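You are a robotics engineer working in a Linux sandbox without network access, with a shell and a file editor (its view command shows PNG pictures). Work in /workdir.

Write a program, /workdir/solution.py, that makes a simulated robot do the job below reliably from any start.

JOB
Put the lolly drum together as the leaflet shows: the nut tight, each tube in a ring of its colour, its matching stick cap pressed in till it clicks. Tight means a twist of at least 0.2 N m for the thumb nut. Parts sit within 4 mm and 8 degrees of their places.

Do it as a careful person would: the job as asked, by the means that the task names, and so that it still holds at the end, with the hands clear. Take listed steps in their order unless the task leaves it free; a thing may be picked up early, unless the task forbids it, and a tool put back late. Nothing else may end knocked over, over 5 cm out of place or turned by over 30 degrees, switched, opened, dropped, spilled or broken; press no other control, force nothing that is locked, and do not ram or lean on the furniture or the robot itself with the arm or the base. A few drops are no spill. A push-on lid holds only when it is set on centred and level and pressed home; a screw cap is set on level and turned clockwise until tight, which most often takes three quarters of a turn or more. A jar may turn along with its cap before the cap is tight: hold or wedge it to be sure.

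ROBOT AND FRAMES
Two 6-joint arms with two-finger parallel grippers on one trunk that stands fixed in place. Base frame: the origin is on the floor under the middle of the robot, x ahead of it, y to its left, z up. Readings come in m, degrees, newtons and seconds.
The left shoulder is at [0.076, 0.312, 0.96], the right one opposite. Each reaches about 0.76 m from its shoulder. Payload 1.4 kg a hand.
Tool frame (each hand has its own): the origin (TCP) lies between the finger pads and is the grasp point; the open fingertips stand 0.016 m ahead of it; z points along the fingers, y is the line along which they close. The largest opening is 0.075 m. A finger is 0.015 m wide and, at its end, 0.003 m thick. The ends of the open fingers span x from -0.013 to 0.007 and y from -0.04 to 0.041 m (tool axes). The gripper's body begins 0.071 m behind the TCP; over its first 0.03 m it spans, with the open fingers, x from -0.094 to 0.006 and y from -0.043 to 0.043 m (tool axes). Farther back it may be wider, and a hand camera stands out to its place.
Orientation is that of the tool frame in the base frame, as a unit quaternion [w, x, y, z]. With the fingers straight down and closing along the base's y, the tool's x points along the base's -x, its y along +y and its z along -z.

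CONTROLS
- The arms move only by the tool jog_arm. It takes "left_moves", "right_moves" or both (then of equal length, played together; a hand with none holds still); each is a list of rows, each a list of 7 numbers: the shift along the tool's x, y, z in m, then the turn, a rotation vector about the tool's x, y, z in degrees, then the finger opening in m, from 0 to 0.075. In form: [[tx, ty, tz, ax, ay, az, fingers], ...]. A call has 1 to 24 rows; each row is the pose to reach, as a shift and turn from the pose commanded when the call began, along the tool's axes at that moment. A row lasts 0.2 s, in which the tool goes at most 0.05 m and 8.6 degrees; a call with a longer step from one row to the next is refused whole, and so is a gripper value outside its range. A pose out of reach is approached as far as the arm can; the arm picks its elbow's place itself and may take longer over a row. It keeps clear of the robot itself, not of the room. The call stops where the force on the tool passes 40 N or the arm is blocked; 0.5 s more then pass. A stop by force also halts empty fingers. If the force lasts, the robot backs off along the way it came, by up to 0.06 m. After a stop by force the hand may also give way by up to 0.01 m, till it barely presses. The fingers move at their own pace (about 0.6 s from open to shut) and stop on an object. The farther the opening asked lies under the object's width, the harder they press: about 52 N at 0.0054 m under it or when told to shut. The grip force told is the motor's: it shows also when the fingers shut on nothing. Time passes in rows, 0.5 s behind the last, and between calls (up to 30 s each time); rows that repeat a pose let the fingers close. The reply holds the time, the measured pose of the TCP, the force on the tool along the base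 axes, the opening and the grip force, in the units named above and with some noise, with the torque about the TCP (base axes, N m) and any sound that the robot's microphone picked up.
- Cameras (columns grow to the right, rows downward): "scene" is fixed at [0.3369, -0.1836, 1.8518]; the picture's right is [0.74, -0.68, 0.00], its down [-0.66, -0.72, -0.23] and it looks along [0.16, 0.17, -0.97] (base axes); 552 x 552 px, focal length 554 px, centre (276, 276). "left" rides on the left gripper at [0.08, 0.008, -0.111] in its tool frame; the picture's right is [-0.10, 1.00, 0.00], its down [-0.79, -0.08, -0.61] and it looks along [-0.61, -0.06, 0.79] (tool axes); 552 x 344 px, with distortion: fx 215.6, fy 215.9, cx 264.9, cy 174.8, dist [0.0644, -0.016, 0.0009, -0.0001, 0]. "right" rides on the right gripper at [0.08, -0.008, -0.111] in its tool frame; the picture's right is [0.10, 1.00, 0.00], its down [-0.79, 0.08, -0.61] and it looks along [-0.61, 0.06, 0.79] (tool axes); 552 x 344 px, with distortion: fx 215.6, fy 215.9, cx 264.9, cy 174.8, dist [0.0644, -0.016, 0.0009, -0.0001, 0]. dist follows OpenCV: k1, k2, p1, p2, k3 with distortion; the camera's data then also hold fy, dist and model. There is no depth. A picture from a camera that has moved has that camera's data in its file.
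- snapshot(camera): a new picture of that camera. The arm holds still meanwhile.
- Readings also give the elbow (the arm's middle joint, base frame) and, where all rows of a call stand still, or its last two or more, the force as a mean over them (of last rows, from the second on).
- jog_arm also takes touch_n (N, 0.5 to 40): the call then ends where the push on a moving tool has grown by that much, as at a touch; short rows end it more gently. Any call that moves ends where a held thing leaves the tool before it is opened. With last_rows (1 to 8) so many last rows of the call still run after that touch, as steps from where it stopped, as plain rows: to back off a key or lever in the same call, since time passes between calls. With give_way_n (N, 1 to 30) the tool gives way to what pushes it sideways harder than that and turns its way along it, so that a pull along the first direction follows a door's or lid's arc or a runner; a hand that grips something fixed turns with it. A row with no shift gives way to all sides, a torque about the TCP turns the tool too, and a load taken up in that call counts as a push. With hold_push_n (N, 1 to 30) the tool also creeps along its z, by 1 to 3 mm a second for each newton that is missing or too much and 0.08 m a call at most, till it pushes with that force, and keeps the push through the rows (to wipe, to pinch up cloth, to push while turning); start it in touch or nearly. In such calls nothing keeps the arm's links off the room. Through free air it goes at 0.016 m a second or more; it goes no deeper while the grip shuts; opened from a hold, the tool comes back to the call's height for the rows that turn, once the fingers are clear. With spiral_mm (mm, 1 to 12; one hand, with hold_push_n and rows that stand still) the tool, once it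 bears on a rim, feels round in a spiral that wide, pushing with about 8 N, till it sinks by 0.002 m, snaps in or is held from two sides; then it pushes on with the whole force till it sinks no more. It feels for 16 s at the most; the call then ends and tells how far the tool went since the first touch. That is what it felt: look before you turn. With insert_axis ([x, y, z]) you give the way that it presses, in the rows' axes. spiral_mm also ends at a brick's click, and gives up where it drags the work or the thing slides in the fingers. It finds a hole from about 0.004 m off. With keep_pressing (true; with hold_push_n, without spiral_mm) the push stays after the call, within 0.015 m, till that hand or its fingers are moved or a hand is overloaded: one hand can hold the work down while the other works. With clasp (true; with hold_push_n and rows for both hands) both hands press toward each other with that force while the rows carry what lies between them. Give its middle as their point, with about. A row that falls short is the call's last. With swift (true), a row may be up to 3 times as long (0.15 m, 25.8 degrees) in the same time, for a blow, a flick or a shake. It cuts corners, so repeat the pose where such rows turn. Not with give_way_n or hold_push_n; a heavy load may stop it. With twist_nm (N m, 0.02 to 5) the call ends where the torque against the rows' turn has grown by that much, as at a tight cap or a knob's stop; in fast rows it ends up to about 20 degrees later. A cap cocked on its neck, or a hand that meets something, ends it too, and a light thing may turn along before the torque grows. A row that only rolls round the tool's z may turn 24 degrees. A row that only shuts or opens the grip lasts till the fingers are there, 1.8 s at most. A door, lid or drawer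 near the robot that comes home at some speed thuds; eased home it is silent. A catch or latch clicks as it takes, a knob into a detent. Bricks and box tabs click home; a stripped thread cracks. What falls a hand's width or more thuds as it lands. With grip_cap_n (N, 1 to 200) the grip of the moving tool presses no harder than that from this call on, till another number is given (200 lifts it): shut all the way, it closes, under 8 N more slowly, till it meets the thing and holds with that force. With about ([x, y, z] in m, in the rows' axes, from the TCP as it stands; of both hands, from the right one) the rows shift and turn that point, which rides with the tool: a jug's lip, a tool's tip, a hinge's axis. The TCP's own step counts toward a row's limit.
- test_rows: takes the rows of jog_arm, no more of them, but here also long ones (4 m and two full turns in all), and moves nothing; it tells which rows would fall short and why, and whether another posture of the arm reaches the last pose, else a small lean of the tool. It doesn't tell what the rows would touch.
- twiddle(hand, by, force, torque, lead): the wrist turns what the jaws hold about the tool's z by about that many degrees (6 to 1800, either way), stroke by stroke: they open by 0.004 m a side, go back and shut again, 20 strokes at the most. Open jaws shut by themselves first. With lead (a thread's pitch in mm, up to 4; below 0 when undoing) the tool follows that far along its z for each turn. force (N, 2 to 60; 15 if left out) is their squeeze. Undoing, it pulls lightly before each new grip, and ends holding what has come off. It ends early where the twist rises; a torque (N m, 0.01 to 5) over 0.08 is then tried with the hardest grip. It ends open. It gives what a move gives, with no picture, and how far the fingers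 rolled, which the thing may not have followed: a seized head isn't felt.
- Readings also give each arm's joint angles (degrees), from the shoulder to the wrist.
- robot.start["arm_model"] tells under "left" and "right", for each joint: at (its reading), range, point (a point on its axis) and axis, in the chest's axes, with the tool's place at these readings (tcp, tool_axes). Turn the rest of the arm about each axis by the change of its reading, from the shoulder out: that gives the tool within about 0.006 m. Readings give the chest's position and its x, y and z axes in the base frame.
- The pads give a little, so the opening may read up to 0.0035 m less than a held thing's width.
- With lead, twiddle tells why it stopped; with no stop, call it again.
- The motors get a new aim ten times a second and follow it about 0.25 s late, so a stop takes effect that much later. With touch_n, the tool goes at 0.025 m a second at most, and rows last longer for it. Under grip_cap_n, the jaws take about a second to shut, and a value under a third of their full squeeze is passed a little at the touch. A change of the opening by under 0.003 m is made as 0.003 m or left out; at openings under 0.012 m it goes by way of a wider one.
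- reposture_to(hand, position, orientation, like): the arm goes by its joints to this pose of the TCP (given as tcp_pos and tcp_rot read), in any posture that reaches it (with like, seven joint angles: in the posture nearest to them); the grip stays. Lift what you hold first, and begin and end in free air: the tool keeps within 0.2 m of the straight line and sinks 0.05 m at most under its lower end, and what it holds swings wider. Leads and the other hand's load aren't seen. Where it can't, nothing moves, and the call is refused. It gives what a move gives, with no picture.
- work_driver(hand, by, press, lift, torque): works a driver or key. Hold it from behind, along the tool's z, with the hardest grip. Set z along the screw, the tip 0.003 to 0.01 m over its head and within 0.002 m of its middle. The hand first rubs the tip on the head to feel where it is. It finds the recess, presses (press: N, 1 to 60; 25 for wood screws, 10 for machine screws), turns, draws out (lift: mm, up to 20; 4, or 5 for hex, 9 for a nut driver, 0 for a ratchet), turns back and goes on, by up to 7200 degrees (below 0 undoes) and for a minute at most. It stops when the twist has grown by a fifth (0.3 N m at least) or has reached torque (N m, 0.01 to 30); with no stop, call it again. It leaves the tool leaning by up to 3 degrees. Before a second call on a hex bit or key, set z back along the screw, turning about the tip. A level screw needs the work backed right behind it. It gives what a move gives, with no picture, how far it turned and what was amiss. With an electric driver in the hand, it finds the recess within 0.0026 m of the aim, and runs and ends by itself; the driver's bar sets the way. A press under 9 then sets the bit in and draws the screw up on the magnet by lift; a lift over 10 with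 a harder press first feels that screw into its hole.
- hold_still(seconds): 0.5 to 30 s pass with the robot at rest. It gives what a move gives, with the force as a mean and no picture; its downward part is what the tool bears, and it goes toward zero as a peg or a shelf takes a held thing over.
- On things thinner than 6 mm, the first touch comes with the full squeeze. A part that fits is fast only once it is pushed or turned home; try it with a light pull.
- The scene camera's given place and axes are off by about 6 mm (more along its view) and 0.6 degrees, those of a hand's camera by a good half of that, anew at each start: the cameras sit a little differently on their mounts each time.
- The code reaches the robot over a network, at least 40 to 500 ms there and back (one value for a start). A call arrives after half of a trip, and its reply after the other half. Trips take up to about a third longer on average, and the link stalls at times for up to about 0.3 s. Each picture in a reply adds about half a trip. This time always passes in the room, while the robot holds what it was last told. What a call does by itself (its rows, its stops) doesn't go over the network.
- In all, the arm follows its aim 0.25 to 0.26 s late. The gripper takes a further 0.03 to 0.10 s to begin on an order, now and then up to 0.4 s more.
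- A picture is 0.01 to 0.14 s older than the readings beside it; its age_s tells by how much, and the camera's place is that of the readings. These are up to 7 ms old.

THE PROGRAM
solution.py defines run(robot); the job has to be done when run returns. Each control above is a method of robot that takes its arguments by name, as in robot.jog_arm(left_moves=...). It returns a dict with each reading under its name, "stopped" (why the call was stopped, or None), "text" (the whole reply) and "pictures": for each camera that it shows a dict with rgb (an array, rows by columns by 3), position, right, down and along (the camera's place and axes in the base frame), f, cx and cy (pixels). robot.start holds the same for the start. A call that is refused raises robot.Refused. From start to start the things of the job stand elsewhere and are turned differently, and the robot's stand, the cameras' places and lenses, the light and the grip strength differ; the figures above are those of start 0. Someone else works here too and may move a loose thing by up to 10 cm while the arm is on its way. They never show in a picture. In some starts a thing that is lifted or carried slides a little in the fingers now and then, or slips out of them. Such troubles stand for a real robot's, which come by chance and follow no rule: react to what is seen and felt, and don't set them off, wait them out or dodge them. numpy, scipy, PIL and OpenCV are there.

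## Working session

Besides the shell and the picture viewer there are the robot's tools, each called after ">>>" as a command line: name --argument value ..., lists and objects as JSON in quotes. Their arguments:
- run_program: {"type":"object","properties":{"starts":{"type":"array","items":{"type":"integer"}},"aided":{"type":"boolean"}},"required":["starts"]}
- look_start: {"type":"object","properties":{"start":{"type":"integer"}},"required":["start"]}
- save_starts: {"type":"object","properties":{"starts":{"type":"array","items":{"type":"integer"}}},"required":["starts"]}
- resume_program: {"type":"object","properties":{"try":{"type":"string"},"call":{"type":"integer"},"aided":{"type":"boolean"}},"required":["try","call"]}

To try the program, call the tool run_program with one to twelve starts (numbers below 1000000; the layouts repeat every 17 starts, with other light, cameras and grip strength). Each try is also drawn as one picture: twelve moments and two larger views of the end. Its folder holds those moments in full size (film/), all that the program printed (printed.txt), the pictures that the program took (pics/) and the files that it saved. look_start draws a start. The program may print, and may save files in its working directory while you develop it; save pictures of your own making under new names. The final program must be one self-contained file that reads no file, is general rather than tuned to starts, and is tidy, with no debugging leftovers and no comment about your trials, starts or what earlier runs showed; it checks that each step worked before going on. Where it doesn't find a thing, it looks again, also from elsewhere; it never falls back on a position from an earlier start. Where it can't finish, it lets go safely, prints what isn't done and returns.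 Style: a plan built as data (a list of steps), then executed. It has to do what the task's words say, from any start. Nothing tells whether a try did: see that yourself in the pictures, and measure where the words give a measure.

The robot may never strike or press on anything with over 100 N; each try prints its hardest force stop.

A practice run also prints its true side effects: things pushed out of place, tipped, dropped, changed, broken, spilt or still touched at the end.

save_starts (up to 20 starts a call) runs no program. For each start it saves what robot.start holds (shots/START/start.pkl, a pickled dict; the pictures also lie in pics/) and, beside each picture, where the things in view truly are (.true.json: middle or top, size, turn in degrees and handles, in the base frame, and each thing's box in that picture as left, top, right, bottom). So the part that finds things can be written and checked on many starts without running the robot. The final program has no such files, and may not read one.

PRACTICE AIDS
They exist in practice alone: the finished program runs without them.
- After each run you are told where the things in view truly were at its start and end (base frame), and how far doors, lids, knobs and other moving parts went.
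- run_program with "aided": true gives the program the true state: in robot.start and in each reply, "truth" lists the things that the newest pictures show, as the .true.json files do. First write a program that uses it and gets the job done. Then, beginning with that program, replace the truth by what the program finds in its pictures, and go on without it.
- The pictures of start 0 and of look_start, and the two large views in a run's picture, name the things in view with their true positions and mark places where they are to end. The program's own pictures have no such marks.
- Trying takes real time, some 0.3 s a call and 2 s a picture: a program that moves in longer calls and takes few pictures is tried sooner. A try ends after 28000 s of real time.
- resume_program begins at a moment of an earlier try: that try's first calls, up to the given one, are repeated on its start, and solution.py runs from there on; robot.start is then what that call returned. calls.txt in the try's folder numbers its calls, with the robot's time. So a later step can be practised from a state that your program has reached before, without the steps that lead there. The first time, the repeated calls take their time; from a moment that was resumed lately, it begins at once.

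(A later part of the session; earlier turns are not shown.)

```bash
cd /workdir && wc -l dev/*.py && cat build.sh && ls runs | tail -20
```

```text
    61 dev/a_geo.py
   175 dev/b_fit.py
   100 dev/b_parts.py
    69 dev/b_vis.py
    32 dev/base0.py
   287 dev/c_arm.py
   486 dev/d_job.py
    50 dev/dbg.py
    21 dev/e1.py
    61 dev/e10.py
    15 dev/e11.py
    22 dev/e2.py
    25 dev/e3.py
    33 dev/e4.py
    25 dev/e5.py
    20 dev/e6.py
    66 dev/e7.py
    46 dev/e8.py
    36 dev/e9.py
   224 dev/old_job.py
   240 dev/vis.py
    56 dev/z_dev.py
  2150 total
#!/bin/bash
# usage: build.sh job-file [more files]   (dev build)
cd /workdir; cat dev/a_geo.py dev/b_vis.py <(echo;echo) dev/b_fit.py <(echo;echo) dev/b_parts.py <(echo;echo) dev/c_arm.py dev/z_dev.py "$@" > solution.py; python3 -c "import ast;ast.parse(open('/workdir/solution.py').read())"
002_start1
003_start0
004_start0
005_start0
005_start10
005_start5
006_start6
007_start7
008_start7
011_start7
012_start7
013_start7
014_start7
015_start1
015_start2
015_start3
016_start1
016_start4
016_start8
016_start9
```

```bash
cd /workdir && cat dev/a_geo.py dev/b_vis.py dev/b_fit.py
```

```text
import cv2
import numpy as np
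from scipy.spatial.transform import Rotation

UP = np.array([0.0, 0.0, 1.0])


# ---------------------------------------------------------------- geometry

def rot(vector):
    return Rotation.from_rotvec(vector).as_matrix()


def rotvec(matrix):
    return Rotation.from_matrix(matrix).as_rotvec()


def rot_z(degrees):
    return rot(UP * np.radians(degrees))


def level(heading):
    """The horizontal unit vector of a heading in degrees."""
    return np.array([np.cos(np.radians(heading)), np.sin(np.radians(heading)), 0.0])


def bearing(vector):
    return np.degrees(np.arctan2(vector[1], vector[0]))


def cross(a, b):
    return np.array([a[1] * b[2] - a[2] * b[1], a[2] * b[0] - a[0] * b[2], a[0] * b[1] - a[1] * b[0]])


def between(a, b):
    """The smallest rotation that takes unit vector a to b."""
    axis = cross(a, b)
    return rot(axis * np.arctan2(np.linalg.norm(axis), a @ b) / max(np.linalg.norm(axis), 1e-12))


def attitude(heading, tilt):
    """Tool orientation: fingers close level and lean from straight down by tilt toward the heading."""
    return rot_z(heading) @ rot([0, -np.radians(tilt), 0]) @ np.diag([-1.0, 1.0, -1.0])


def wrap(angle, period=360.0):
    return (angle + period / 2) % period - period / 2


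def flat(vector):
    return float(np.hypot(vector[0], vector[1]))


def ramp(x, zero, one):
    return np.clip((x - zero) / (one - zero), 0.0, 1.0)


class Trouble(Exception):
    """A step did not work out."""


# ---------------------------------------------------------------- pictures

COLOURS = ('red', 'green', 'orange')
TABLE_TINT = np.array([0.76, 1.18, 1.06])


class View:
    """A picture with its camera, and maps of how much each pixel looks like each paint."""

    def __init__(self, picture):
        u, _, vt = np.linalg.svd(np.column_stack([picture['right'], picture['down'], picture['along']]))
        self.R, self.p = u @ vt, np.array(picture['position'], float)
        self.f = np.array([picture['f'], picture.get('fy', picture['f'])])
        self.c = np.array([picture['cx'], picture['cy']]) - 0.5
        self.dist = np.array(picture.get('dist', np.zeros(5)), float)
        rgb = np.asarray(picture['rgb'], np.float32) / 255
        self.size = np.array(rgb.shape[1::-1])
        self.hidden = np.zeros(rgb.shape[:2], np.float32)
        hue, sat, val = cv2.split(cv2.cvtColor(cv2.blur(rgb, (5, 5)), cv2.COLOR_RGB2HSV))
        table = (hue > 135) & (hue < 200) & (sat > 0.25) & (val > 0.15) & (rgb[..., 1] > 0.1)
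        if table.mean() > 0.02:
            tint = np.median(rgb[table] / rgb[table].mean(1, keepdims=True), 0)
            rgb = rgb * np.clip((TABLE_TINT / tint) ** 0.7, 0.85, 1.18).astype(np.float32)
        self.rgb = rgb
        hue, sat, val = cv2.split(cv2.cvtColor(cv2.GaussianBlur(rgb, (0, 0), 0.7), cv2.COLOR_RGB2HSV))
        hue = (hue + 60) % 360 - 60
        lit = ramp(sat * val, 0.08, 0.2)
        self.maps = {
            'red': lit * ramp(sat, 0.25, 0.6) * ramp(hue, 22, 8) * ramp(hue, -35, -20),
            'orange': lit * ramp(sat, 0.25, 0.6) * ramp(hue, 8, 18) * ramp(hue, 46, 26),
            'green': lit * ramp(sat, 0.2, 0.5) * ramp(hue, 70, 100) * ramp(hue, 165, 145),
            'blue': lit * ramp(sat, 0.45, 0.7) * ramp(hue, 185, 197) * ramp(hue, 235, 220),
            'dark': ramp(val, 0.36, 0.14) * (1 - ramp(sat * val, 0.08, 0.16)),
            'steel': ramp(sat, 0.4, 0.15) * ramp(val, 0.15, 0.3),
            'table': ramp(sat, 0.15, 0.3) * ramp(hue, 145, 160) * ramp(hue, 200, 188),
            'bright': val}
        self.maps['painted'] = np.max([self.maps[colour] for colour in COLOURS], 0)

    def distort(self, xy):
        k1, k2, p1, p2, k3 = self.dist
        x, y = xy[..., 0], xy[..., 1]
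        r2 = np.minimum(x * x + y * y, 3.5)
        k = 1 + r2 * (k1 + r2 * (k2 + r2 * k3))
        return np.stack([x * k + 2 * p1 * x * y + p2 * (r2 + 2 * x * x),
                         y * k + p1 * (r2 + 2 * y * y) + 2 * p2 * x * y], -1)

    def project(self, points):
        q = (points - self.p) @ self.R
        return self.distort(q[..., :2] / np.maximum(q[..., 2:], 1e-3)) * self.f + self.c

    def rays(self, pixels):
        want = (pixels - self.c) / self.f
        xy = want.copy()
        for _ in range(6):
            xy += want - self.distort(xy)
        return np.concatenate([xy, np.ones_like(xy[..., :1])], -1) @ self.R.T

    def shows(self, pixels, margin=3):
        inside = np.all((pixels > margin) & (pixels < self.size - 1 - margin), -1)
        return inside & (self.sample(self.hidden, pixels) < 0.5)

    @staticmethod
    def sample(image, pixels):
        xy = np.clip(pixels, -1e4, 1e4).astype(np.float32)
        values = cv2.remap(image, xy.reshape(len(xy), -1, 2), None, cv2.INTER_LINEAR, borderMode=cv2.BORDER_REPLICATE)
        return values.reshape(xy.shape[:-1] + image.shape[2:])

    def paint(self, name, points):
        return self.sample(self.maps[name], self.project(points))
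class Body:
    """Upright cylinders (x, y, radius, foot, top, paint) that move as one."""

    def __init__(self, pieces, p, R=np.eye(3)):
        self.pieces, self.p, self.R = pieces, np.array(p, float), R
        self.seen, self.support = 0, 0.0

    def at(self, local):
        return self.p + np.asarray(local) @ self.R.T

    def moved(self, shift):
        return Body(self.pieces, self.p + shift, self.R)

    @property
    def yaw(self):
        return np.degrees(np.arctan2(self.R[1, 0], self.R[0, 0]))

    @property
    def tilt(self):
        return np.degrees(np.arccos(min(self.R[2, 2], 1.0)))

    def depths(self, origin, rays):
        """How far along each ray each piece is met (inf where it is missed)."""
        x, y, r, z0, z1 = np.array([piece[:5] for piece in self.pieces]).T
        o, d = (origin - self.p) @ self.R, rays @ self.R
        dx, dy, dz = (d[:, k:k + 1] for k in range(3))
        ox, oy, dz = o[0] - x, o[1] - y, dz + 1e-12
        a, b = dx * dx + dy * dy + 1e-12, ox * dx + oy * dy
        square = b * b - a * (ox * ox + oy * oy - r * r)
        root = np.sqrt(np.maximum(square, 0))
        ta, tb = (z0 - o[2]) / dz, (z1 - o[2]) / dz
        near = np.maximum((-b - root) / a, np.minimum(ta, tb))
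        far = np.minimum((-b + root) / a, np.maximum(ta, tb))
        return np.where((square > 0) & (near <= far) & (near > 0), near, np.inf)

    def outline(self, view, others=(), spacing=2.5):
        """Visible edge points: body coordinates, picture normals, paints inside and outside."""
        eye = (view.p - self.p) @ self.R
        points, tangents, outward, owner = [], [], [], []
        for k, (x, y, r, z0, z1, paint) in enumerate(self.pieces):
            if paint == 'blind':
                continue
            step = spacing * np.linalg.norm(eye - (x, y, z1)) / view.f[0]
            a = np.linspace(0, 2 * np.pi, int(np.clip(2 * np.pi * r / step, 12, 160)), endpoint=False)
            radial = np.stack([np.cos(a), np.sin(a), 0 * a], -1)
            for z in ([z1] if z1 - z0 < 5e-4 else [z0, z1]):
                points.append((x, y, z) + r * radial)
                tangents.append(np.cross(UP, radial))
                outward.append(radial)
                owner.append(np.full(len(a), k))
            gap = np.hypot(eye[0] - x, eye[1] - y)
            count = int(min((z1 - z0) * gap / np.linalg.norm(eye - (x, y, z1)) / step, 30))
            if count and gap > r:
                z = z0 + (np.arange(count) + 0.5) * (z1 - z0) / count
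                for sign in (-1, 1):
                    a = np.arctan2(eye[1] - y, eye[0] - x) + sign * np.arccos(r / gap)
                    side = np.array([np.cos(a), np.sin(a), 0])
                    points.append((x, y, 0) + r * side + np.outer(z, UP))
                    tangents.append(np.tile(UP, (count, 1)))
                    outward.append(np.tile(side, (count, 1)))
                    owner.append(np.full(count, k))
        points, tangents, outward, owner = map(np.concatenate, (points, tangents, outward, owner))
        pixels = view.project(self.at(points))
        depth = (self.at(points) - view.p) @ view.R[:, 2]
        along = view.project(self.at(points + 1e-4 * tangents)) - pixels
        normals = along[:, ::-1] * (1, -1) / (np.linalg.norm(along, axis=1, keepdims=True) + 1e-9)
        away = view.project(self.at(points + 1e-4 * outward)) - pixels
        normals *= np.where(np.sum(normals * away, 1, keepdims=True) < 0, -1, 1)
        bodies = [self, *others]
        paints = np.array([piece[5] for body in bodies for piece in body.pieces] + ['none'])

        def met(offset):
            rays = view.rays(pixels + offset * normals)
            table = np.hstack([body.depths(view.p, rays) for body in bodies] + [np.full((len(rays), 1), 99.0)])
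            return table.argmin(1), table.min(1)
        (inner, _), (outer, outer_depth) = met(-0.6), met(0.6)
        keep = view.shows(pixels) & (depth > 0.02) & (inner == owner) & (outer != owner)
        keep &= (outer_depth > depth - 0.004) & (paints[inner] != paints[outer])
        self.owner = owner[keep]  #DEV
        return points[keep], normals[keep], paints[inner][keep], paints[outer][keep]


def contrast(view, pixels, inner, outer):
    """For pixels across edges: a value that falls where the expected edge is, and whether there is one."""
    out = np.zeros(pixels.shape[:2], np.float32)
    known = np.zeros(len(pixels), bool)
    cues = [(inner == 'bore', 'bright', -2)]
    cues += [(side == paint, paint, sign) for side, sign in ((inner, 1), (outer, -1)) for paint in (*COLOURS, 'dark')]
    cues += [(inner == 'shiny', 'bright', 2), (outer == 'shiny', 'bright', -2)]
    for pick, paint, sign in cues:
        pick = pick & ~known
        if pick.any():
            out[pick] = sign * view.sample(view.maps[paint], pixels[pick])
            known |= pick
    return out, known


def find_edges(view, pixels, normals, inner, outer, reach):
    """Where the edge truly lies along each normal (pixels), and how plain it is."""
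    steps = np.arange(-reach - 3, reach + 3.1, 0.5)
    path = pixels[:, None] + steps[:, None] * normals[:, None]
    rgb = view.sample(view.rgb, path)
    value, known = contrast(view, path, inner, outer)
    change = 3.2 * np.linalg.norm(rgb[:, 4:-8] - rgb[:, 8:-4], axis=2)
    fall = value[:, 3:-9] - value[:, 9:-3]
    response = np.where(known[:, None], np.maximum(fall, 0) * np.sqrt(np.minimum(change, 1.5) + 0.1), change)
    offsets = steps[6:-6]
    response *= view.sample(view.hidden, path[:, 6:-6]) < 0.5
    best = np.argmax(np.minimum(response, 0.3 + 0.2 * response) * (1 - 0.3 * (offsets / reach) ** 2), 1)
    rows = np.arange(len(pixels))
    window = rgb[rows[:, None], best[:, None] + np.arange(1, 12)]
    way = window[:, 0] - window[:, -1]
    slope = np.maximum(np.einsum('nkc,nc->nk', window[:, :-2] - window[:, 2:], way), 0) ** 2 + 1e-15
    return offsets[best] + slope @ np.arange(-2, 2.1, 0.5) / slope.sum(1), ramp(response[rows, best], 0.05, 0.25)


def shift_onto(view, body, others, reach):
    """Slide the body across the picture to where its outline matches best."""
    points, normals, inner, outer = body.outline(view, others, spacing=5)
    if len(points) < 8:
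        return
    pixels = view.project(body.at(points))
    line = np.arange(-reach, reach + 1, 2.0)
    shifts = np.stack(np.meshgrid(line, line), -1).reshape(-1, 2)
    a, b = ((pixels + s * normals)[:, None] + shifts for s in (-2.5, 2.5))
    (inside, known), (outside, _) = contrast(view, a, inner, outer), contrast(view, b, inner, outer)
    change = 1.6 * np.linalg.norm(view.sample(view.rgb, a) - view.sample(view.rgb, b), axis=2)
    score = np.where(known[:, None], np.clip(inside - outside, -0.3, 0.6), np.minimum(change, 0.3))
    score = np.mean(score * view.shows(b), 0)
    best = shifts[np.argmax(score * (1 - 0.15 * np.sum(shifts ** 2, 1) / reach ** 2))]
    middle = body.at(points.mean(0))
    ray = view.rays(view.project(middle) + best)
    body.p = body.p + view.p + ray * np.linalg.norm(middle - view.p) / np.linalg.norm(ray) - middle


def fit(view, body, others=(), slide=0, reaches=(6, 4, 2.5, 2), shift=(0.02, 0.02, 0.02), tilt=5.0, yaw=10.0):
    """The body, moved to match the picture; shift (m), tilt and yaw (degrees) say how far it may be off."""
    p0, R0, body = body.p, body.R, body.moved(0.0)
    prior = np.diag(1 / np.array([*shift, *np.radians([tilt, tilt, yaw])]) ** 2)
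    if slide:
        shift_onto(view, body, others, slide)
    for reach in reaches:
        points, normals, inner, outer = body.outline(view, others)
        if len(points) < 8:
            return body
        pixels = view.project(body.at(points))
        offset, weight = find_edges(view, pixels, normals, inner, outer, reach)
        target = np.sum(pixels * normals, 1) + offset
        for scale in (reach, reach / 2, reach / 3):
            world = body.at(points)
            across = np.sum(view.project(world) * normals, 1)
            slope = np.stack([np.sum(view.project(world + e) * normals, 1) - across for e in 1e-5 * np.eye(3)], 1) / 1e-5
            J = np.hstack([slope, np.cross(world - body.p, slope)])
            miss = target - across
            w = weight / (1 + (miss / scale) ** 2) ** 2 / 1.5 ** 2
            drift = np.concatenate([body.p - p0, rotvec(body.R @ R0.T)])
            step = np.linalg.solve(J.T @ (J * w[:, None]) + prior, J.T @ (w * miss) - prior @ drift)
            body.p, body.R = body.p + step[:3], rot(step[3:]) @ body.R
        miss = miss - J @ step
    good = (weight > 0.3) & (np.abs(miss) < 1.0)
    body.seen, body.support = int(good.sum()), good.mean()
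    body.dbg = (points, normals, inner, outer, target, weight, miss)  #DEV
    body.spread = np.sqrt(np.diag(np.linalg.inv(J.T @ (J * w[:, None]) + prior)))  #DEV
    return body


def locate(view, guesses, others=(), least=0.5, **options):
    """Where a thing stands: the first guess is fitted, and if that matches poorly, all are, searching wider."""
    found = fit(view, guesses[0], others, **options)
    if found.support < least + 0.15:
        wider = {**options, 'slide': max(options.get('slide', 0), 24), 'reaches': (10, 8, 6, 4, 2.5, 2)}
        found = max([found] + [fit(view, guess, others, **wider) for guess in guesses], key=lambda body: body.support)
    if found.support < least or found.seen < 15:
        raise Trouble('a thing is not where it was expected')
    return found
```

```bash
cd /workdir && cat dev/b_parts.py
```

```text
# ---------------------------------------------------------------- parts (origin: middle of the foot)

TABLE = 0.72
DRUM_RADIUS, RIM, STUD_TOP = 0.097, 0.0923, 0.134
PLATE_TOP, HUB_TOP = 0.004, 0.028
TUBE_LENGTH, COLLAR = 0.092, 0.0714
CAP_LENGTH, FLANGE = 0.083, 0.0552
NUT_HEIGHT = 0.016
SKIN = 1e-4
MIDDLE = np.zeros(3)

RINGS = [(0.066 * level(60 * k), COLOURS[k % 3]) for k in range(6)]
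TUBE_SLOTS = [np.array([(k % 3 - 1) * 0.064, (0.5 - k // 3) * 0.064, 0.008]) for k in range(6)]
CAP_SLOTS = [np.array([(k % 3 - 1) * 0.054, (0.5 - k // 3) * 0.056, 0.010]) for k in range(6)]

DRUM = [(0, 0, DRUM_RADIUS, RIM - 0.003, RIM, 'shiny'), (0, 0, 0.0905, RIM, RIM + SKIN, 'inside'),
        (0, 0, 0.0032, 0.121, STUD_TOP, 'stud')]
PLATE = [(0, 0, 0.097, PLATE_TOP - SKIN, PLATE_TOP, 'steel'), (0, 0, 0.019, PLATE_TOP, HUB_TOP, 'hub'),
         (0, 0, 0.0043, HUB_TOP, HUB_TOP + SKIN, 'bore')]
PLATE += [(*spot[:2], radius, PLATE_TOP, PLATE_TOP + k * SKIN, paint) for spot, colour in RINGS
          for k, radius, paint in ((1, 0.0235, colour), (2, 0.0153, 'hole'))]
NUT = [(0, 0, 0.015, 0.007, NUT_HEIGHT, 'dark'), (0, 0, 0.0042, NUT_HEIGHT, NUT_HEIGHT + SKIN, 'bore'),
       (0, 0, 0.01, 0, 0.007, 'blind')]


def tube(colour, foot=MIDDLE, sunk=0.0):
    """A tube's pieces, without the length that is sunk in a hole."""
    x, y, z = foot
    pieces = [(x, y, 0.017, z + COLLAR, z + TUBE_LENGTH, colour), (x, y, 0.013, z + max(sunk, 0.004), z + COLLAR, 'steel tube'),
              (x, y, 0.01015, z + TUBE_LENGTH, z + TUBE_LENGTH + SKIN, 'bore')]
    return pieces if sunk else pieces + [(x, y, 0.0095, z, z + 0.004, 'steel tube')]


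def cap(colour, foot=MIDDLE, sunk=0.0):
    """A cap's pieces, without the length that is sunk in a hole."""
    x, y, z = foot
    pieces = [(x, y, 0.0155, z + FLANGE, z + FLANGE + 0.0017, colour), (x, y, 0.0063, z + FLANGE + 0.0017, z + CAP_LENGTH, colour)]
    return pieces if sunk else pieces + [(x, y, 0.0105, z + FLANGE - 0.012, z + FLANGE, 'blind'), (x, y, 0.006, z, z + FLANGE, 'blind')]


def circle(middle, radius, count=24):
    return np.asarray(middle) + radius * np.array([level(a) for a in np.arange(count) * 360 / count])


def colour_at(view, middle, radius):
    """The paint of a level ring, and how much of it shows."""
    amounts = [view.paint(colour, circle(middle, radius)).mean() for colour in COLOURS]
    return COLOURS[int(np.argmax(amounts))], max(amounts)


def label_yaw(view, drum):
    """The drum's yaw from its two blue labels, whose middles lie across the key of the post."""
    turns = np.arange(-180, 180, 0.25)
    ring = circle((0, 0, 0), 1.0, len(turns)) @ rot_z(-180).T
    pixels = view.project(drum.at(0.093 * ring[:, None] + np.outer(np.arange(0.032, 0.069, 0.003), UP)))
    shown = view.shows(pixels) & (ring @ ((view.p - drum.p) @ drum.R) > 0.123)[:, None]
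    blue = np.sum(view.sample(view.maps['blue'], pixels) * shown, 1) / np.maximum(shown.sum(1), 1)
    evidence = (shown.sum(1) > 4) * (blue - 0.35)
    yaws = np.arange(-90, 90, 0.25)
    scores = (np.abs(wrap(turns - yaws[:, None] - 90, 180)) < 60) @ evidence
    if scores.max() < 8:
        raise Trouble("the drum's label does not show")
    return drum.yaw + yaws[scores.argmax()]


# Things are found from above by circles (paint, middle, radius, weight) at one height.
DRUM_MARKS = [('steel', MIDDLE, 0.094, 0.5), ('steel', MIDDLE, 0.06, 0.5), ('table', MIDDLE, 0.08, -1), ('steel', MIDDLE, 0.108, -0.5),
              ('painted', MIDDLE, 0.066, -1), ('bright', MIDDLE, 0.094, 1), ('bright', MIDDLE, 0.102, -1)]
NUT_MARKS = [('table', MIDDLE, 0.024, 1), ('table', MIDDLE, 0.008, -1), ('painted', MIDDLE, 0.008, -1),
             ('bright', MIDDLE, 0.024, 1), ('bright', MIDDLE, 0.009, -1)]
RING_MARK = ((0.0195, 1), (0.006, -0.5), (0.031, -0.5))
TUBE_MARK = ((0.0135, 1), (0.003, -0.33), (0.025, -0.67))
CAP_MARK = ((0.011, 0.5), (0.003, 0.5), (0.023, -1))


def marks(spots, mark):
    return [(paint, spot, radius, weight / len(spots)) for spot, paint in spots for radius, weight in mark]


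def search(view, marks, height, taken=(), yaws=(0.0,), zone=((0.37, 0.80), (-0.45, 0.50)), cell=0.002):
    """The best place on the table for a pattern, outside the circles taken: middle, yaw and score."""
    border = int(0.12 / cell)
    x, y = np.meshgrid(*(np.arange(low - border * cell, high + border * cell, cell) for low, high in zone), indexing='ij')
    pixels = view.project(np.stack([x, y, np.full_like(x, TABLE + height)], -1))
    shown, rings = view.shows(pixels), {}
    for paint, radius in {(mark[0], mark[2]) for mark in marks}:
        span = np.arange(-int(radius / cell) - 2, int(radius / cell) + 3)
        kernel = ramp(np.abs(np.hypot(*np.meshgrid(span, span)) - radius / cell), 1.5, 0.5)
        rings[paint, radius] = cv2.filter2D(view.sample(view.maps[paint], pixels) * shown, -1, kernel / kernel.sum())
    x, y = x[border:-border, border:-border], y[border:-border, border:-border]
    barred = sum((np.hypot(x - p[0], y - p[1]) < radius for p, radius in taken), np.zeros(x.shape, np.float32))
    best = (None, 0.0, -np.inf)
    for yaw in yaws:
        score = -9 * barred
        for paint, middle, radius, weight in marks:
            i, j = border + np.rint(rot_z(yaw) @ middle / cell).astype(int)[:2]
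            score += weight * rings[paint, radius][i:i + x.shape[0], j:j + x.shape[1]]
        if score.max() > best[2]:
            best = (np.array([x.flat[score.argmax()], y.flat[score.argmax()], TABLE]), yaw, score.max())
    return best
```

```bash
cd /workdir && cat dev/c_arm.py dev/z_dev.py
```

```text
# ---------------------------------------------------------------- arms

SHOULDER, UPPER_ARM, FOREARM, FOREARM_BEND = 0.02, 0.264, 0.2522, 0.2402
WRIST, HAND, CRANK = 0.074, 0.1662, 0.044
STIFFNESS = np.array([80.0, 80.0, 80.0, 20.0, 10.0, 10.0])
STICTION = np.radians([0.2, 0.85, 0.4, 0.35, 0.3, 0.2])
JERKINESS = np.radians([0.08, 0.12, 0.25, 0.18, 0.15, 0.12])
WIDEST = 0.075
TCP = np.zeros(3)

# The rim of a finger as its camera sees it, round the tip (tool x, outward from the opening, tool z).
FINGER = np.array([(-22.5, 1, -4.3), (-18.8, 1, 1.7), (-14.8, 1, 7.7), (-10.5, 1, 11.2), (-7.6, 1, 14.3), (-4.6, 1, 15.9),
                   (-0.3, 1, 16.1), (4.7, 1, 15.7), (7.7, 1.7, 9.2), (7.7, 2.5, 5.0), (7.7, 3.1, 1.6), (7.7, 3.9, -2.8),
                   (7.7, 5, -8.0), (7.7, 6, -13.9), (7.7, 8.7, -21.0), (7.7, 11.8, -29.0)]) / 1000
FINGER_ROOT = np.array([(8, 27, -72), (8, 1, -72), (-90, 1, -72)]) / 1000

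# Balls (tool x, y, z and radius) that enclose the camera, the gripper's body and the roots of the fingers.
HAND_BALLS = np.array([(80, 0, -111, 20), (45, 0, -130, 20), (-20, 0, -100, 28), (-5, 45, -70, 16), (-5, -45, -70, 16),
                       (-75, 30, -80, 20), (-75, -30, -80, 20), (-44, 0, -170, 40)]) / 1000
FINGER_BALLS = np.array([(0, 2, 8, 8), (0, 5, -20, 9), (-28, 3, -20, 9), (-5, 10, -45, 13), (-50, 5, -45, 11)]) / 1000


def tip_depth(tilt):
    """How far the fingertips reach below the TCP."""
    return float(np.max((FINGER[:, 0] - 0.0017) * np.sin(np.radians(tilt)) + FINGER[:, 2] * np.cos(np.radians(tilt))))


def clearance(p, R, opening, posts):
    """How far the hand in a pose keeps from upright cylinders (x, y, radius, top)."""
    fingers = FINGER_BALLS + (0, opening / 2, 0, 0)
    balls = np.vstack([HAND_BALLS, fingers, fingers * (1, -1, 1, 1)])
    middles = p + balls[:, :3] @ R.T
    across = np.linalg.norm(middles[:, None, :2] - posts[:, :2], axis=2) - posts[:, 2]
    above = middles[:, 2:] - posts[:, 3]
    gap = np.hypot(np.maximum(across, 0), np.maximum(above, 0)) + np.minimum(np.maximum(across, above), 0)
    return float(np.min(gap - balls[:, 3:]))


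class Arm:
    """One arm, steered in joint space so that its stiction and sag can be made up for."""

    def __init__(self, robot, side):
        self.robot, self.side = robot, side
        self.sign = 1 if side == 'left' else -1
        axis = robot.start['arm_model'][side]['point']
        self.base = np.array(robot.start['chest position']) + (axis[0][0], axis[0][1], axis[1][2])
        self.read(robot.start)
        self.aim = self.q.copy()
        self.grip = min(self.opening, WIDEST)
        self.lag = np.stack([np.zeros(6), STICTION], 1)
        self.lag_doubt = np.tile(np.diag(np.radians([0.2, 0.12]) ** 2), (6, 1, 1))
        self.droop = np.eye(3)
        self.mount = None
        self.load = None

    # Kinematics.

    def forward(self, q):
        swing, shoulder, elbow, pitch, yaw, roll = q
        out = level(np.degrees(swing))
        fore, lean = shoulder + elbow - FOREARM_BEND, np.pi - shoulder - elbow - pitch
        link, x0 = np.sin(lean) * out - np.cos(lean) * UP, -np.cos(lean) * out - np.sin(lean) * UP
        z = np.cos(yaw) * link + np.sin(yaw) * cross(UP, out)
        x = np.cos(roll) * x0 + np.sin(roll) * cross(z, x0)
        p = (self.base + out * (SHOULDER + UPPER_ARM * np.sin(shoulder) + FOREARM * np.sin(fore))
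             + UP * (UPPER_ARM * np.cos(shoulder) + FOREARM * np.cos(fore)) + WRIST * link + HAND * z + CRANK * x)
        return p, np.column_stack([x, cross(z, x), z])

    def inverse(self, p, R):
        """Joint angles for a pose, and the distance from shoulder to wrist."""
        x, z = R[:, 0], R[:, 2]
        w = p - CRANK * x - HAND * z - self.base
        swing = np.arctan2(w[1], w[0])
        out = level(np.degrees(swing))
        lean = np.arctan2(z @ out, -z[2])
        a, b = w @ out - WRIST * np.sin(lean) - SHOULDER, w[2] + WRIST * np.cos(lean)
        bend = np.arccos(np.clip((a * a + b * b - UPPER_ARM ** 2 - FOREARM ** 2) / (2 * UPPER_ARM * FOREARM), -1, 0.875))
        shoulder = np.arctan2(a, b) - np.arctan2(FOREARM * np.sin(bend), UPPER_ARM + FOREARM * np.cos(bend))
        elbow = bend + FOREARM_BEND
        x0 = -np.cos(lean) * out - np.sin(lean) * UP
        return np.array([swing, shoulder, elbow, np.pi - lean - shoulder - elbow, np.arcsin(z @ cross(UP, out)),
                         np.arctan2(x @ cross(z, x0), x @ x0)]), np.hypot(a, b)

    def jacobian(self, q, point=TCP):
        p, R = self.forward(q)
        moved = [self.forward(q + e) for e in 1e-5 * np.eye(6)]
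        return np.array([[*(a + B @ point - p - R @ point), *rotvec(B @ R.T)] for a, B in moved]).T / 1e-5

    def lean(self, p):
        """The turn from the tool's orientation as read to its true one, with the tool at p."""
        swing = rot_z(bearing(p - self.base))
        return swing @ self.droop @ swing.T

    def reaches(self, p, R, stretch=0.492):
        q, length = self.inverse(p, self.lean(p).T @ R)
        return 0.2 < length < stretch and np.all(np.abs(q[3:]) < np.radians([84, 80, 110]))

    # Readings.

    def read(self, reply):
        """Take the readings over; the finer TCP reading refines the joint angles."""
        side, sign = self.side, self.sign
        j = np.radians(reply[side + '_joint angles'])
        q = np.array([-sign * j[0], j[1], j[3], j[4], sign * (j[5] - np.pi / 2), -sign * j[6]])
        self.q = q + np.linalg.pinv(self.jacobian(q)[:3]) @ (reply[side + '_tcp_pos'] - self.forward(q)[0])
        self.p, self.R_read = self.forward(self.q)
        self.opening = reply[side + '_opening']
        self.force, self.torque = np.array(reply[side + '_contact_force']), np.array(reply[side + '_wrist_torque'])
        self.reply = reply

    @property
    def R(self):
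        return self.lean(self.p) @ self.R_read

    def at(self, point):
        return self.p + self.R @ point

    def local(self, point):
        return (point - self.p) @ self.R

    def placed(self, held):
        """A body given in tool axes, in base axes."""
        return Body(held.pieces, self.at(held.p), self.R @ held.R)

    def hold(self, body):
        """Take note that a body rides with the tool."""
        self.load = Body(body.pieces, self.local(body.p), self.R.T @ body.R)

    def slant(self):
        """The tool's tilt at which its load stands upright."""
        return np.degrees(np.arctan2(-self.load.R[0, 2], -self.load.R[2, 2]))

    # The hand's camera.

    def finger_rims(self, points=FINGER):
        return [self.p + ((points + (0, self.opening / 2, 0)) * (1, side, 1)) @ self.R.T for side in (-1, 1)]

    def view(self):
        """A picture from the hand, placed by the corrected pose, with the fingers masked."""
        view = View(self.robot.snapshot(camera=self.side)['pictures'][self.side])
        lean = self.lean(self.p)
        view.p, view.R = self.p + lean @ (view.p - self.p), lean @ view.R
        if self.mount is None:
            self.mount = self.find_mount(view)
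        view.p = view.p + self.R @ self.mount
        for rim in self.finger_rims(np.vstack([FINGER, FINGER_ROOT])):
            cv2.fillPoly(view.hidden, [np.rint(view.project(rim)).astype(np.int32)], 1.0)
        view.hidden[int(view.project(self.at((0, 0, -0.068))[None])[0, 1]):] = 1.0
        view.hidden = cv2.dilate(view.hidden, np.ones((7, 7), np.uint8))
        return view

    def find_mount(self, view):
        """How far the camera sits off its given place (tool axes), from where the open fingers show."""
        rims, normals = self.finger_rims(), []
        for rim in rims:
            pixels = view.project(rim)
            along = np.gradient(pixels, axis=0)
            normal = along[:, ::-1] * (1, -1) / np.linalg.norm(along, axis=1, keepdims=True)
            normals.append(normal * np.sign(np.sum(normal * (pixels - pixels.mean(0)))))
        rims, normals, best = np.vstack(rims), np.vstack(normals), np.zeros(3)
        for step, gap in ((0.0016, 2.0), (0.0004, 1.2), (0.0001, 1.0)):
            line = np.arange(-7, 8) * step
            shifts = best + np.stack(np.meshgrid(line, line, line), -1).reshape(-1, 3)
            pixels = view.project(rims - (shifts @ self.R.T)[:, None])
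            inside, outside = (view.sample(view.maps['bright'], pixels + s * gap * normals) for s in (-1, 1))
            score = np.mean((outside - inside) / (0.1 + outside[len(shifts) // 2] + inside[len(shifts) // 2]), 1)
            best = shifts[score.argmax()]
        if score.max() < 0.1:
            raise Trouble(f'the {self.side} camera does not show its fingers')
        return best

    def level_by(self, view, body, *more):
        """Learn how the tool leans from a body that stands level; the view and the bodies turn along."""
        turn, swing = between(body.R[:, 2], UP), rot_z(bearing(self.p - self.base))
        self.droop = swing.T @ turn @ swing @ self.droop
        for thing in (view, body, *more):
            thing.p, thing.R = self.p + turn @ (thing.p - self.p), turn @ thing.R

    # Motion.

    def send(self, aims, grips=None, **options):
        """Play joint aims as rows; False if the robot stopped early."""
        grips = [self.grip] * len(aims) if grips is None else grips
        rows, last = [], self.aim
        for aim, grip in zip(aims, grips):
            (a, A), (b, B) = self.forward(last), self.forward(aim)
            parts = int(max(np.linalg.norm(b - a) / 0.047, np.linalg.norm(rotvec(A.T @ B)) / 0.145)) + 1
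            rows += [(last + (aim - last) * k / parts, grip) for k in range(1, parts + 1)]
            last = aim
        for first in range(0, len(rows), 24):
            p, R = self.forward(self.aim)
            poses = [(*self.forward(aim), grip) for aim, grip in rows[first:first + 24]]
            moves = [[float(v) for v in (*((a - p) @ R), *np.degrees(rotvec(R.T @ B)), grip)] for a, B, grip in poses]
            self.read(self.robot.jog_arm(**{self.side + '_moves': moves}, **options))
            self.aim, self.grip = rows[first:first + 24][-1]
            if self.reply['stopped']:
                self.aim = self.q.copy()
                return False
        return True

    def follow(self, path, free=True, pull=None, **options):
        """Go through joint angles: moving joints lead by their sag and stiction, the others by their sag alone."""
        aims, last, way = [], self.q, np.zeros(6)
        for q in path:
            moving = np.abs(q - last) > np.radians(0.025)
            way, last = np.where(moving, np.sign(q - last), way), np.where(moving, q, last)
            aims.append(q + self.lag[:, 0] + way * self.lag[:, 1])
            if pull is not None:
                aims[-1] += min(len(aims) / min(len(path), 3), 1) * pull @ self.jacobian(q)[:3] / STIFFNESS
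        done = self.send(aims + aims[-1:], **options)
        if done and free:
            for j in np.flatnonzero(way):
                h, doubt = np.array([1.0, way[j]]), self.lag_doubt[j] + np.diag(np.radians([0.04, 0.01]) ** 2)
                gain = doubt @ h / (h @ doubt @ h + JERKINESS[j] ** 2)
                self.lag[j] += gain * np.clip(self.aim[j] - self.q[j] - h @ self.lag[j], -0.06, 0.06)
                self.lag[j, 1] = np.clip(self.lag[j, 1], 0.3 * STICTION[j], 2.5 * STICTION[j])
                self.lag_doubt[j] = doubt - np.outer(gain, h @ doubt)
        return done

    def line(self, poses, pace):
        """Joint angles along straight lines through poses, easing in and out."""
        poses = [(self.p, self.R_read)] + [(p, self.lean(p).T @ R) for p, R in poses]
        legs = [(a, A, b - a, rotvec(A.T @ B)) for (a, A), (b, B) in zip(poses, poses[1:])]
        ends = np.cumsum([0] + [max(np.linalg.norm(d), np.linalg.norm(w) * 0.3, 1e-6) for _, _, d, w in legs])
        count = int(min(1.6 * ends[-1] / pace, ends[-1] / pace + 2)) + 1
        steps, path = np.cumsum([min(k + 1, count - k, 3) for k in range(count)]), []
        for s in ends[-1] * steps / steps[-1]:
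            k = min(np.searchsorted(ends, s) - 1, len(legs) - 1)
            (a, A, d, w), part = legs[k], (s - ends[k]) / (ends[k + 1] - ends[k])
            path.append(self.inverse(a + part * d, A @ rot(part * w))[0])
        return path

    def move(self, p, R=None, via=(), pace=0.03, **options):
        return self.follow(self.line([*via, (p, self.R if R is None else R)], pace), **options)

    def travel(self, p, R, height):
        """Up to a height, across, and down to a pose."""
        over = [np.array([*spot[:2], max(spot[2], height)]) for spot in (self.p, p)]
        if not self.move(p, R, via=[(over[0], self.R), (over[1], R)]):
            raise Trouble(f'the {self.side} arm met something on its way')

    def settle(self, goal, point=TCP, across=0.001, height=0.002, tries=8):
        """Bring a point that rides with the tool to the goal, with the shoulder and wrist joints alone."""
        for _ in range(tries):
            miss = goal - self.at(point)
            if flat(miss) < across and abs(miss[2]) < height:
                return True
            J, step = self.jacobian(self.q, point)[:3], np.zeros(6)
            step[[3, 4]] = np.linalg.solve(J[:2, [3, 4]], miss[:2])
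            if abs(miss[2] - J[2] @ step) > 0.7 * height:
                step[[1, 3, 4]] = np.linalg.solve(J[:, [1, 3, 4]], miss)
            step[np.linalg.norm(J * step, axis=0) < 0.4 * across] = 0.0
            if np.abs(step).max() > np.radians(1.5):
                self.move(self.p + miss, pace=0.01)
            else:
                self.follow([self.q + step])
        return False

    def reach(self, goal, R, point=TCP, via=(), pace=0.03, **tolerances):
        self.move(goal - R @ point, R, via, pace)
        return self.settle(goal, point, **tolerances)

    def lower(self, floor, point=TCP, beyond=0.004, pace=0.005):
        """Let a point that rides with the tool straight down to a height; False if it catches on the way."""
        self.move(self.p + (floor - beyond - self.at(point)[2]) * UP, pace=pace, free=False)
        note('lowered', mm(self.at(point)[2] - floor), self.force)  #DEV
        return self.at(point)[2] < floor + 0.003

    def relax(self):
        """Stop pushing: aim where the joints stand."""
        self.send([(self.aim + self.q + self.lag[:, 0]) / 2, self.q + self.lag[:, 0]])

    def carry(self, weight, point=TCP):
        """Allow for a weight (N) that the tool takes up or, below zero, gives away."""
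        self.lag[:, 0] += self.jacobian(self.q, point)[2] * weight / STIFFNESS
        self.lag_doubt[:, 0, 0] += (self.jacobian(self.q, point)[2] * 0.5 * weight / STIFFNESS) ** 2

    def bear(self, force, rows=4, point=TCP):
        """Push with a force (base axes) from where the tool stands."""
        give = self.jacobian(self.q, point)[:3].T @ force / STIFFNESS
        aim = self.q + self.lag[:, 0] + give + np.clip(give, -self.lag[:, 1], self.lag[:, 1])
        return self.send([self.aim + (aim - self.aim) * k / rows for k in range(1, rows + 1)] + [aim] * 2)

    def fingers(self, opening, rows=1, **options):
        return self.send([self.aim] * rows, [opening] * rows, **options)


import pickle as _pk
np.set_printoptions(precision=1, suppress=True, linewidth=220)
_N = [0, 0, 0]
_PICS = []
def mm(v): return (np.asarray(v) * 1e3).round(1)
def note(*a):
    with open('log.txt', 'a') as f: print('[%d %ds]' % (_N[0], _N[2]), *a, file=f)
class Spy:
    def __init__(s, robot): s.r = robot; s.start = robot.start; s.Refused = robot.Refused; s.truth = robot.start.get('truth')
    def __getattr__(s, name):
        def call(**kw):
            _N[0] += 1; r = getattr(s.r, name)(**kw)
            _N[2] = r.get('t', _N[2])
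            if r.get('truth'): s.truth = r['truth']
            if r.get('stopped'): note('STOP', r['stopped'])
            extra = {k: v for k, v in r.items() if not k.startswith(('left', 'right', 'chest', 'pictures', 'text', 'truth', 'stopped')) and k != 't' and v and 'stops so far' not in k and 'joints allow' not in k}
            if extra: note('EXTRA', extra)
            if name == 'snapshot': _PICS.append(r['pictures'][kw['camera']])
            return r
        return call
    def true(s, name):
        return [(t['centre'], t['yaw'], t['tilt']) for t in s.truth or [] if name in t['name']]
_fit = fit
def fit(view, body, others=(), **kw):
    out = _fit(view, body, others, **kw)
    _N[1] += 1
    _pk.dump(dict(pic=_PICS[-1], p=view.p.copy(), R=view.R.copy(), hidden=view.hidden > 0.5, body=(body.pieces, body.p.copy(), body.R.copy()), out=(out.p.copy(), out.R.copy()),
                  others=[(o.pieces, o.p.copy(), o.R.copy()) for o in others], kw=kw), open('fit_%03d_%03d.pkl' % (_N[1], _N[0]), 'wb'))
    note('fit', _N[1], body.pieces[0][5], len(body.pieces), 'seen', out.seen, 'sup %.2f' % out.support, 'moved', mm(out.p - body.p), 'turn', np.degrees(rotvec(out.R @ body.R.T)))
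    return out

def save_state(job, tag):
    arms = (job.left, job.right); robot = job.robot
    job.robot = job.left.robot = job.right.robot = None
    keep = [a.reply for a in arms]
    for a in arms: a.reply = {k: v for k, v in a.reply.items() if k not in ('pictures', 'truth')}
    def pack(o):
        if isinstance(o, Body): return ('B', o.pieces, o.p, o.R)
        if isinstance(o, Arm): return ('A', o.side, pack(o.__dict__))
        if isinstance(o, dict): return {k: pack(v) for k, v in o.items()}
        if isinstance(o, list): return [pack(v) for v in o]
        return o
    _pk.dump((pack(job.__dict__), list(_N)), open('state_%s.pkl' % tag, 'wb'))
    job.robot = job.left.robot = job.right.robot = robot
    note('STATE', tag)
def load_state(robot, path):
    def un(o):
        if isinstance(o, tuple) and o and isinstance(o[0], str) and o[0] == 'B': return Body(*o[1:])
        if isinstance(o, tuple) and o and isinstance(o[0], str) and o[0] == 'A':
            a = Arm.__new__(Arm); a.__dict__.update(un(o[2])); a.robot = robot; return a
        if isinstance(o, dict): return {k: un(v) for k, v in o.items()}
        if isinstance(o, list): return [un(v) for v in o]
        return o
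    d, n = _pk.load(open(path, 'rb')); _N[:] = n
    job = Job.__new__(Job); job.__dict__.update(un(d)); job.robot = robot
    return job
```

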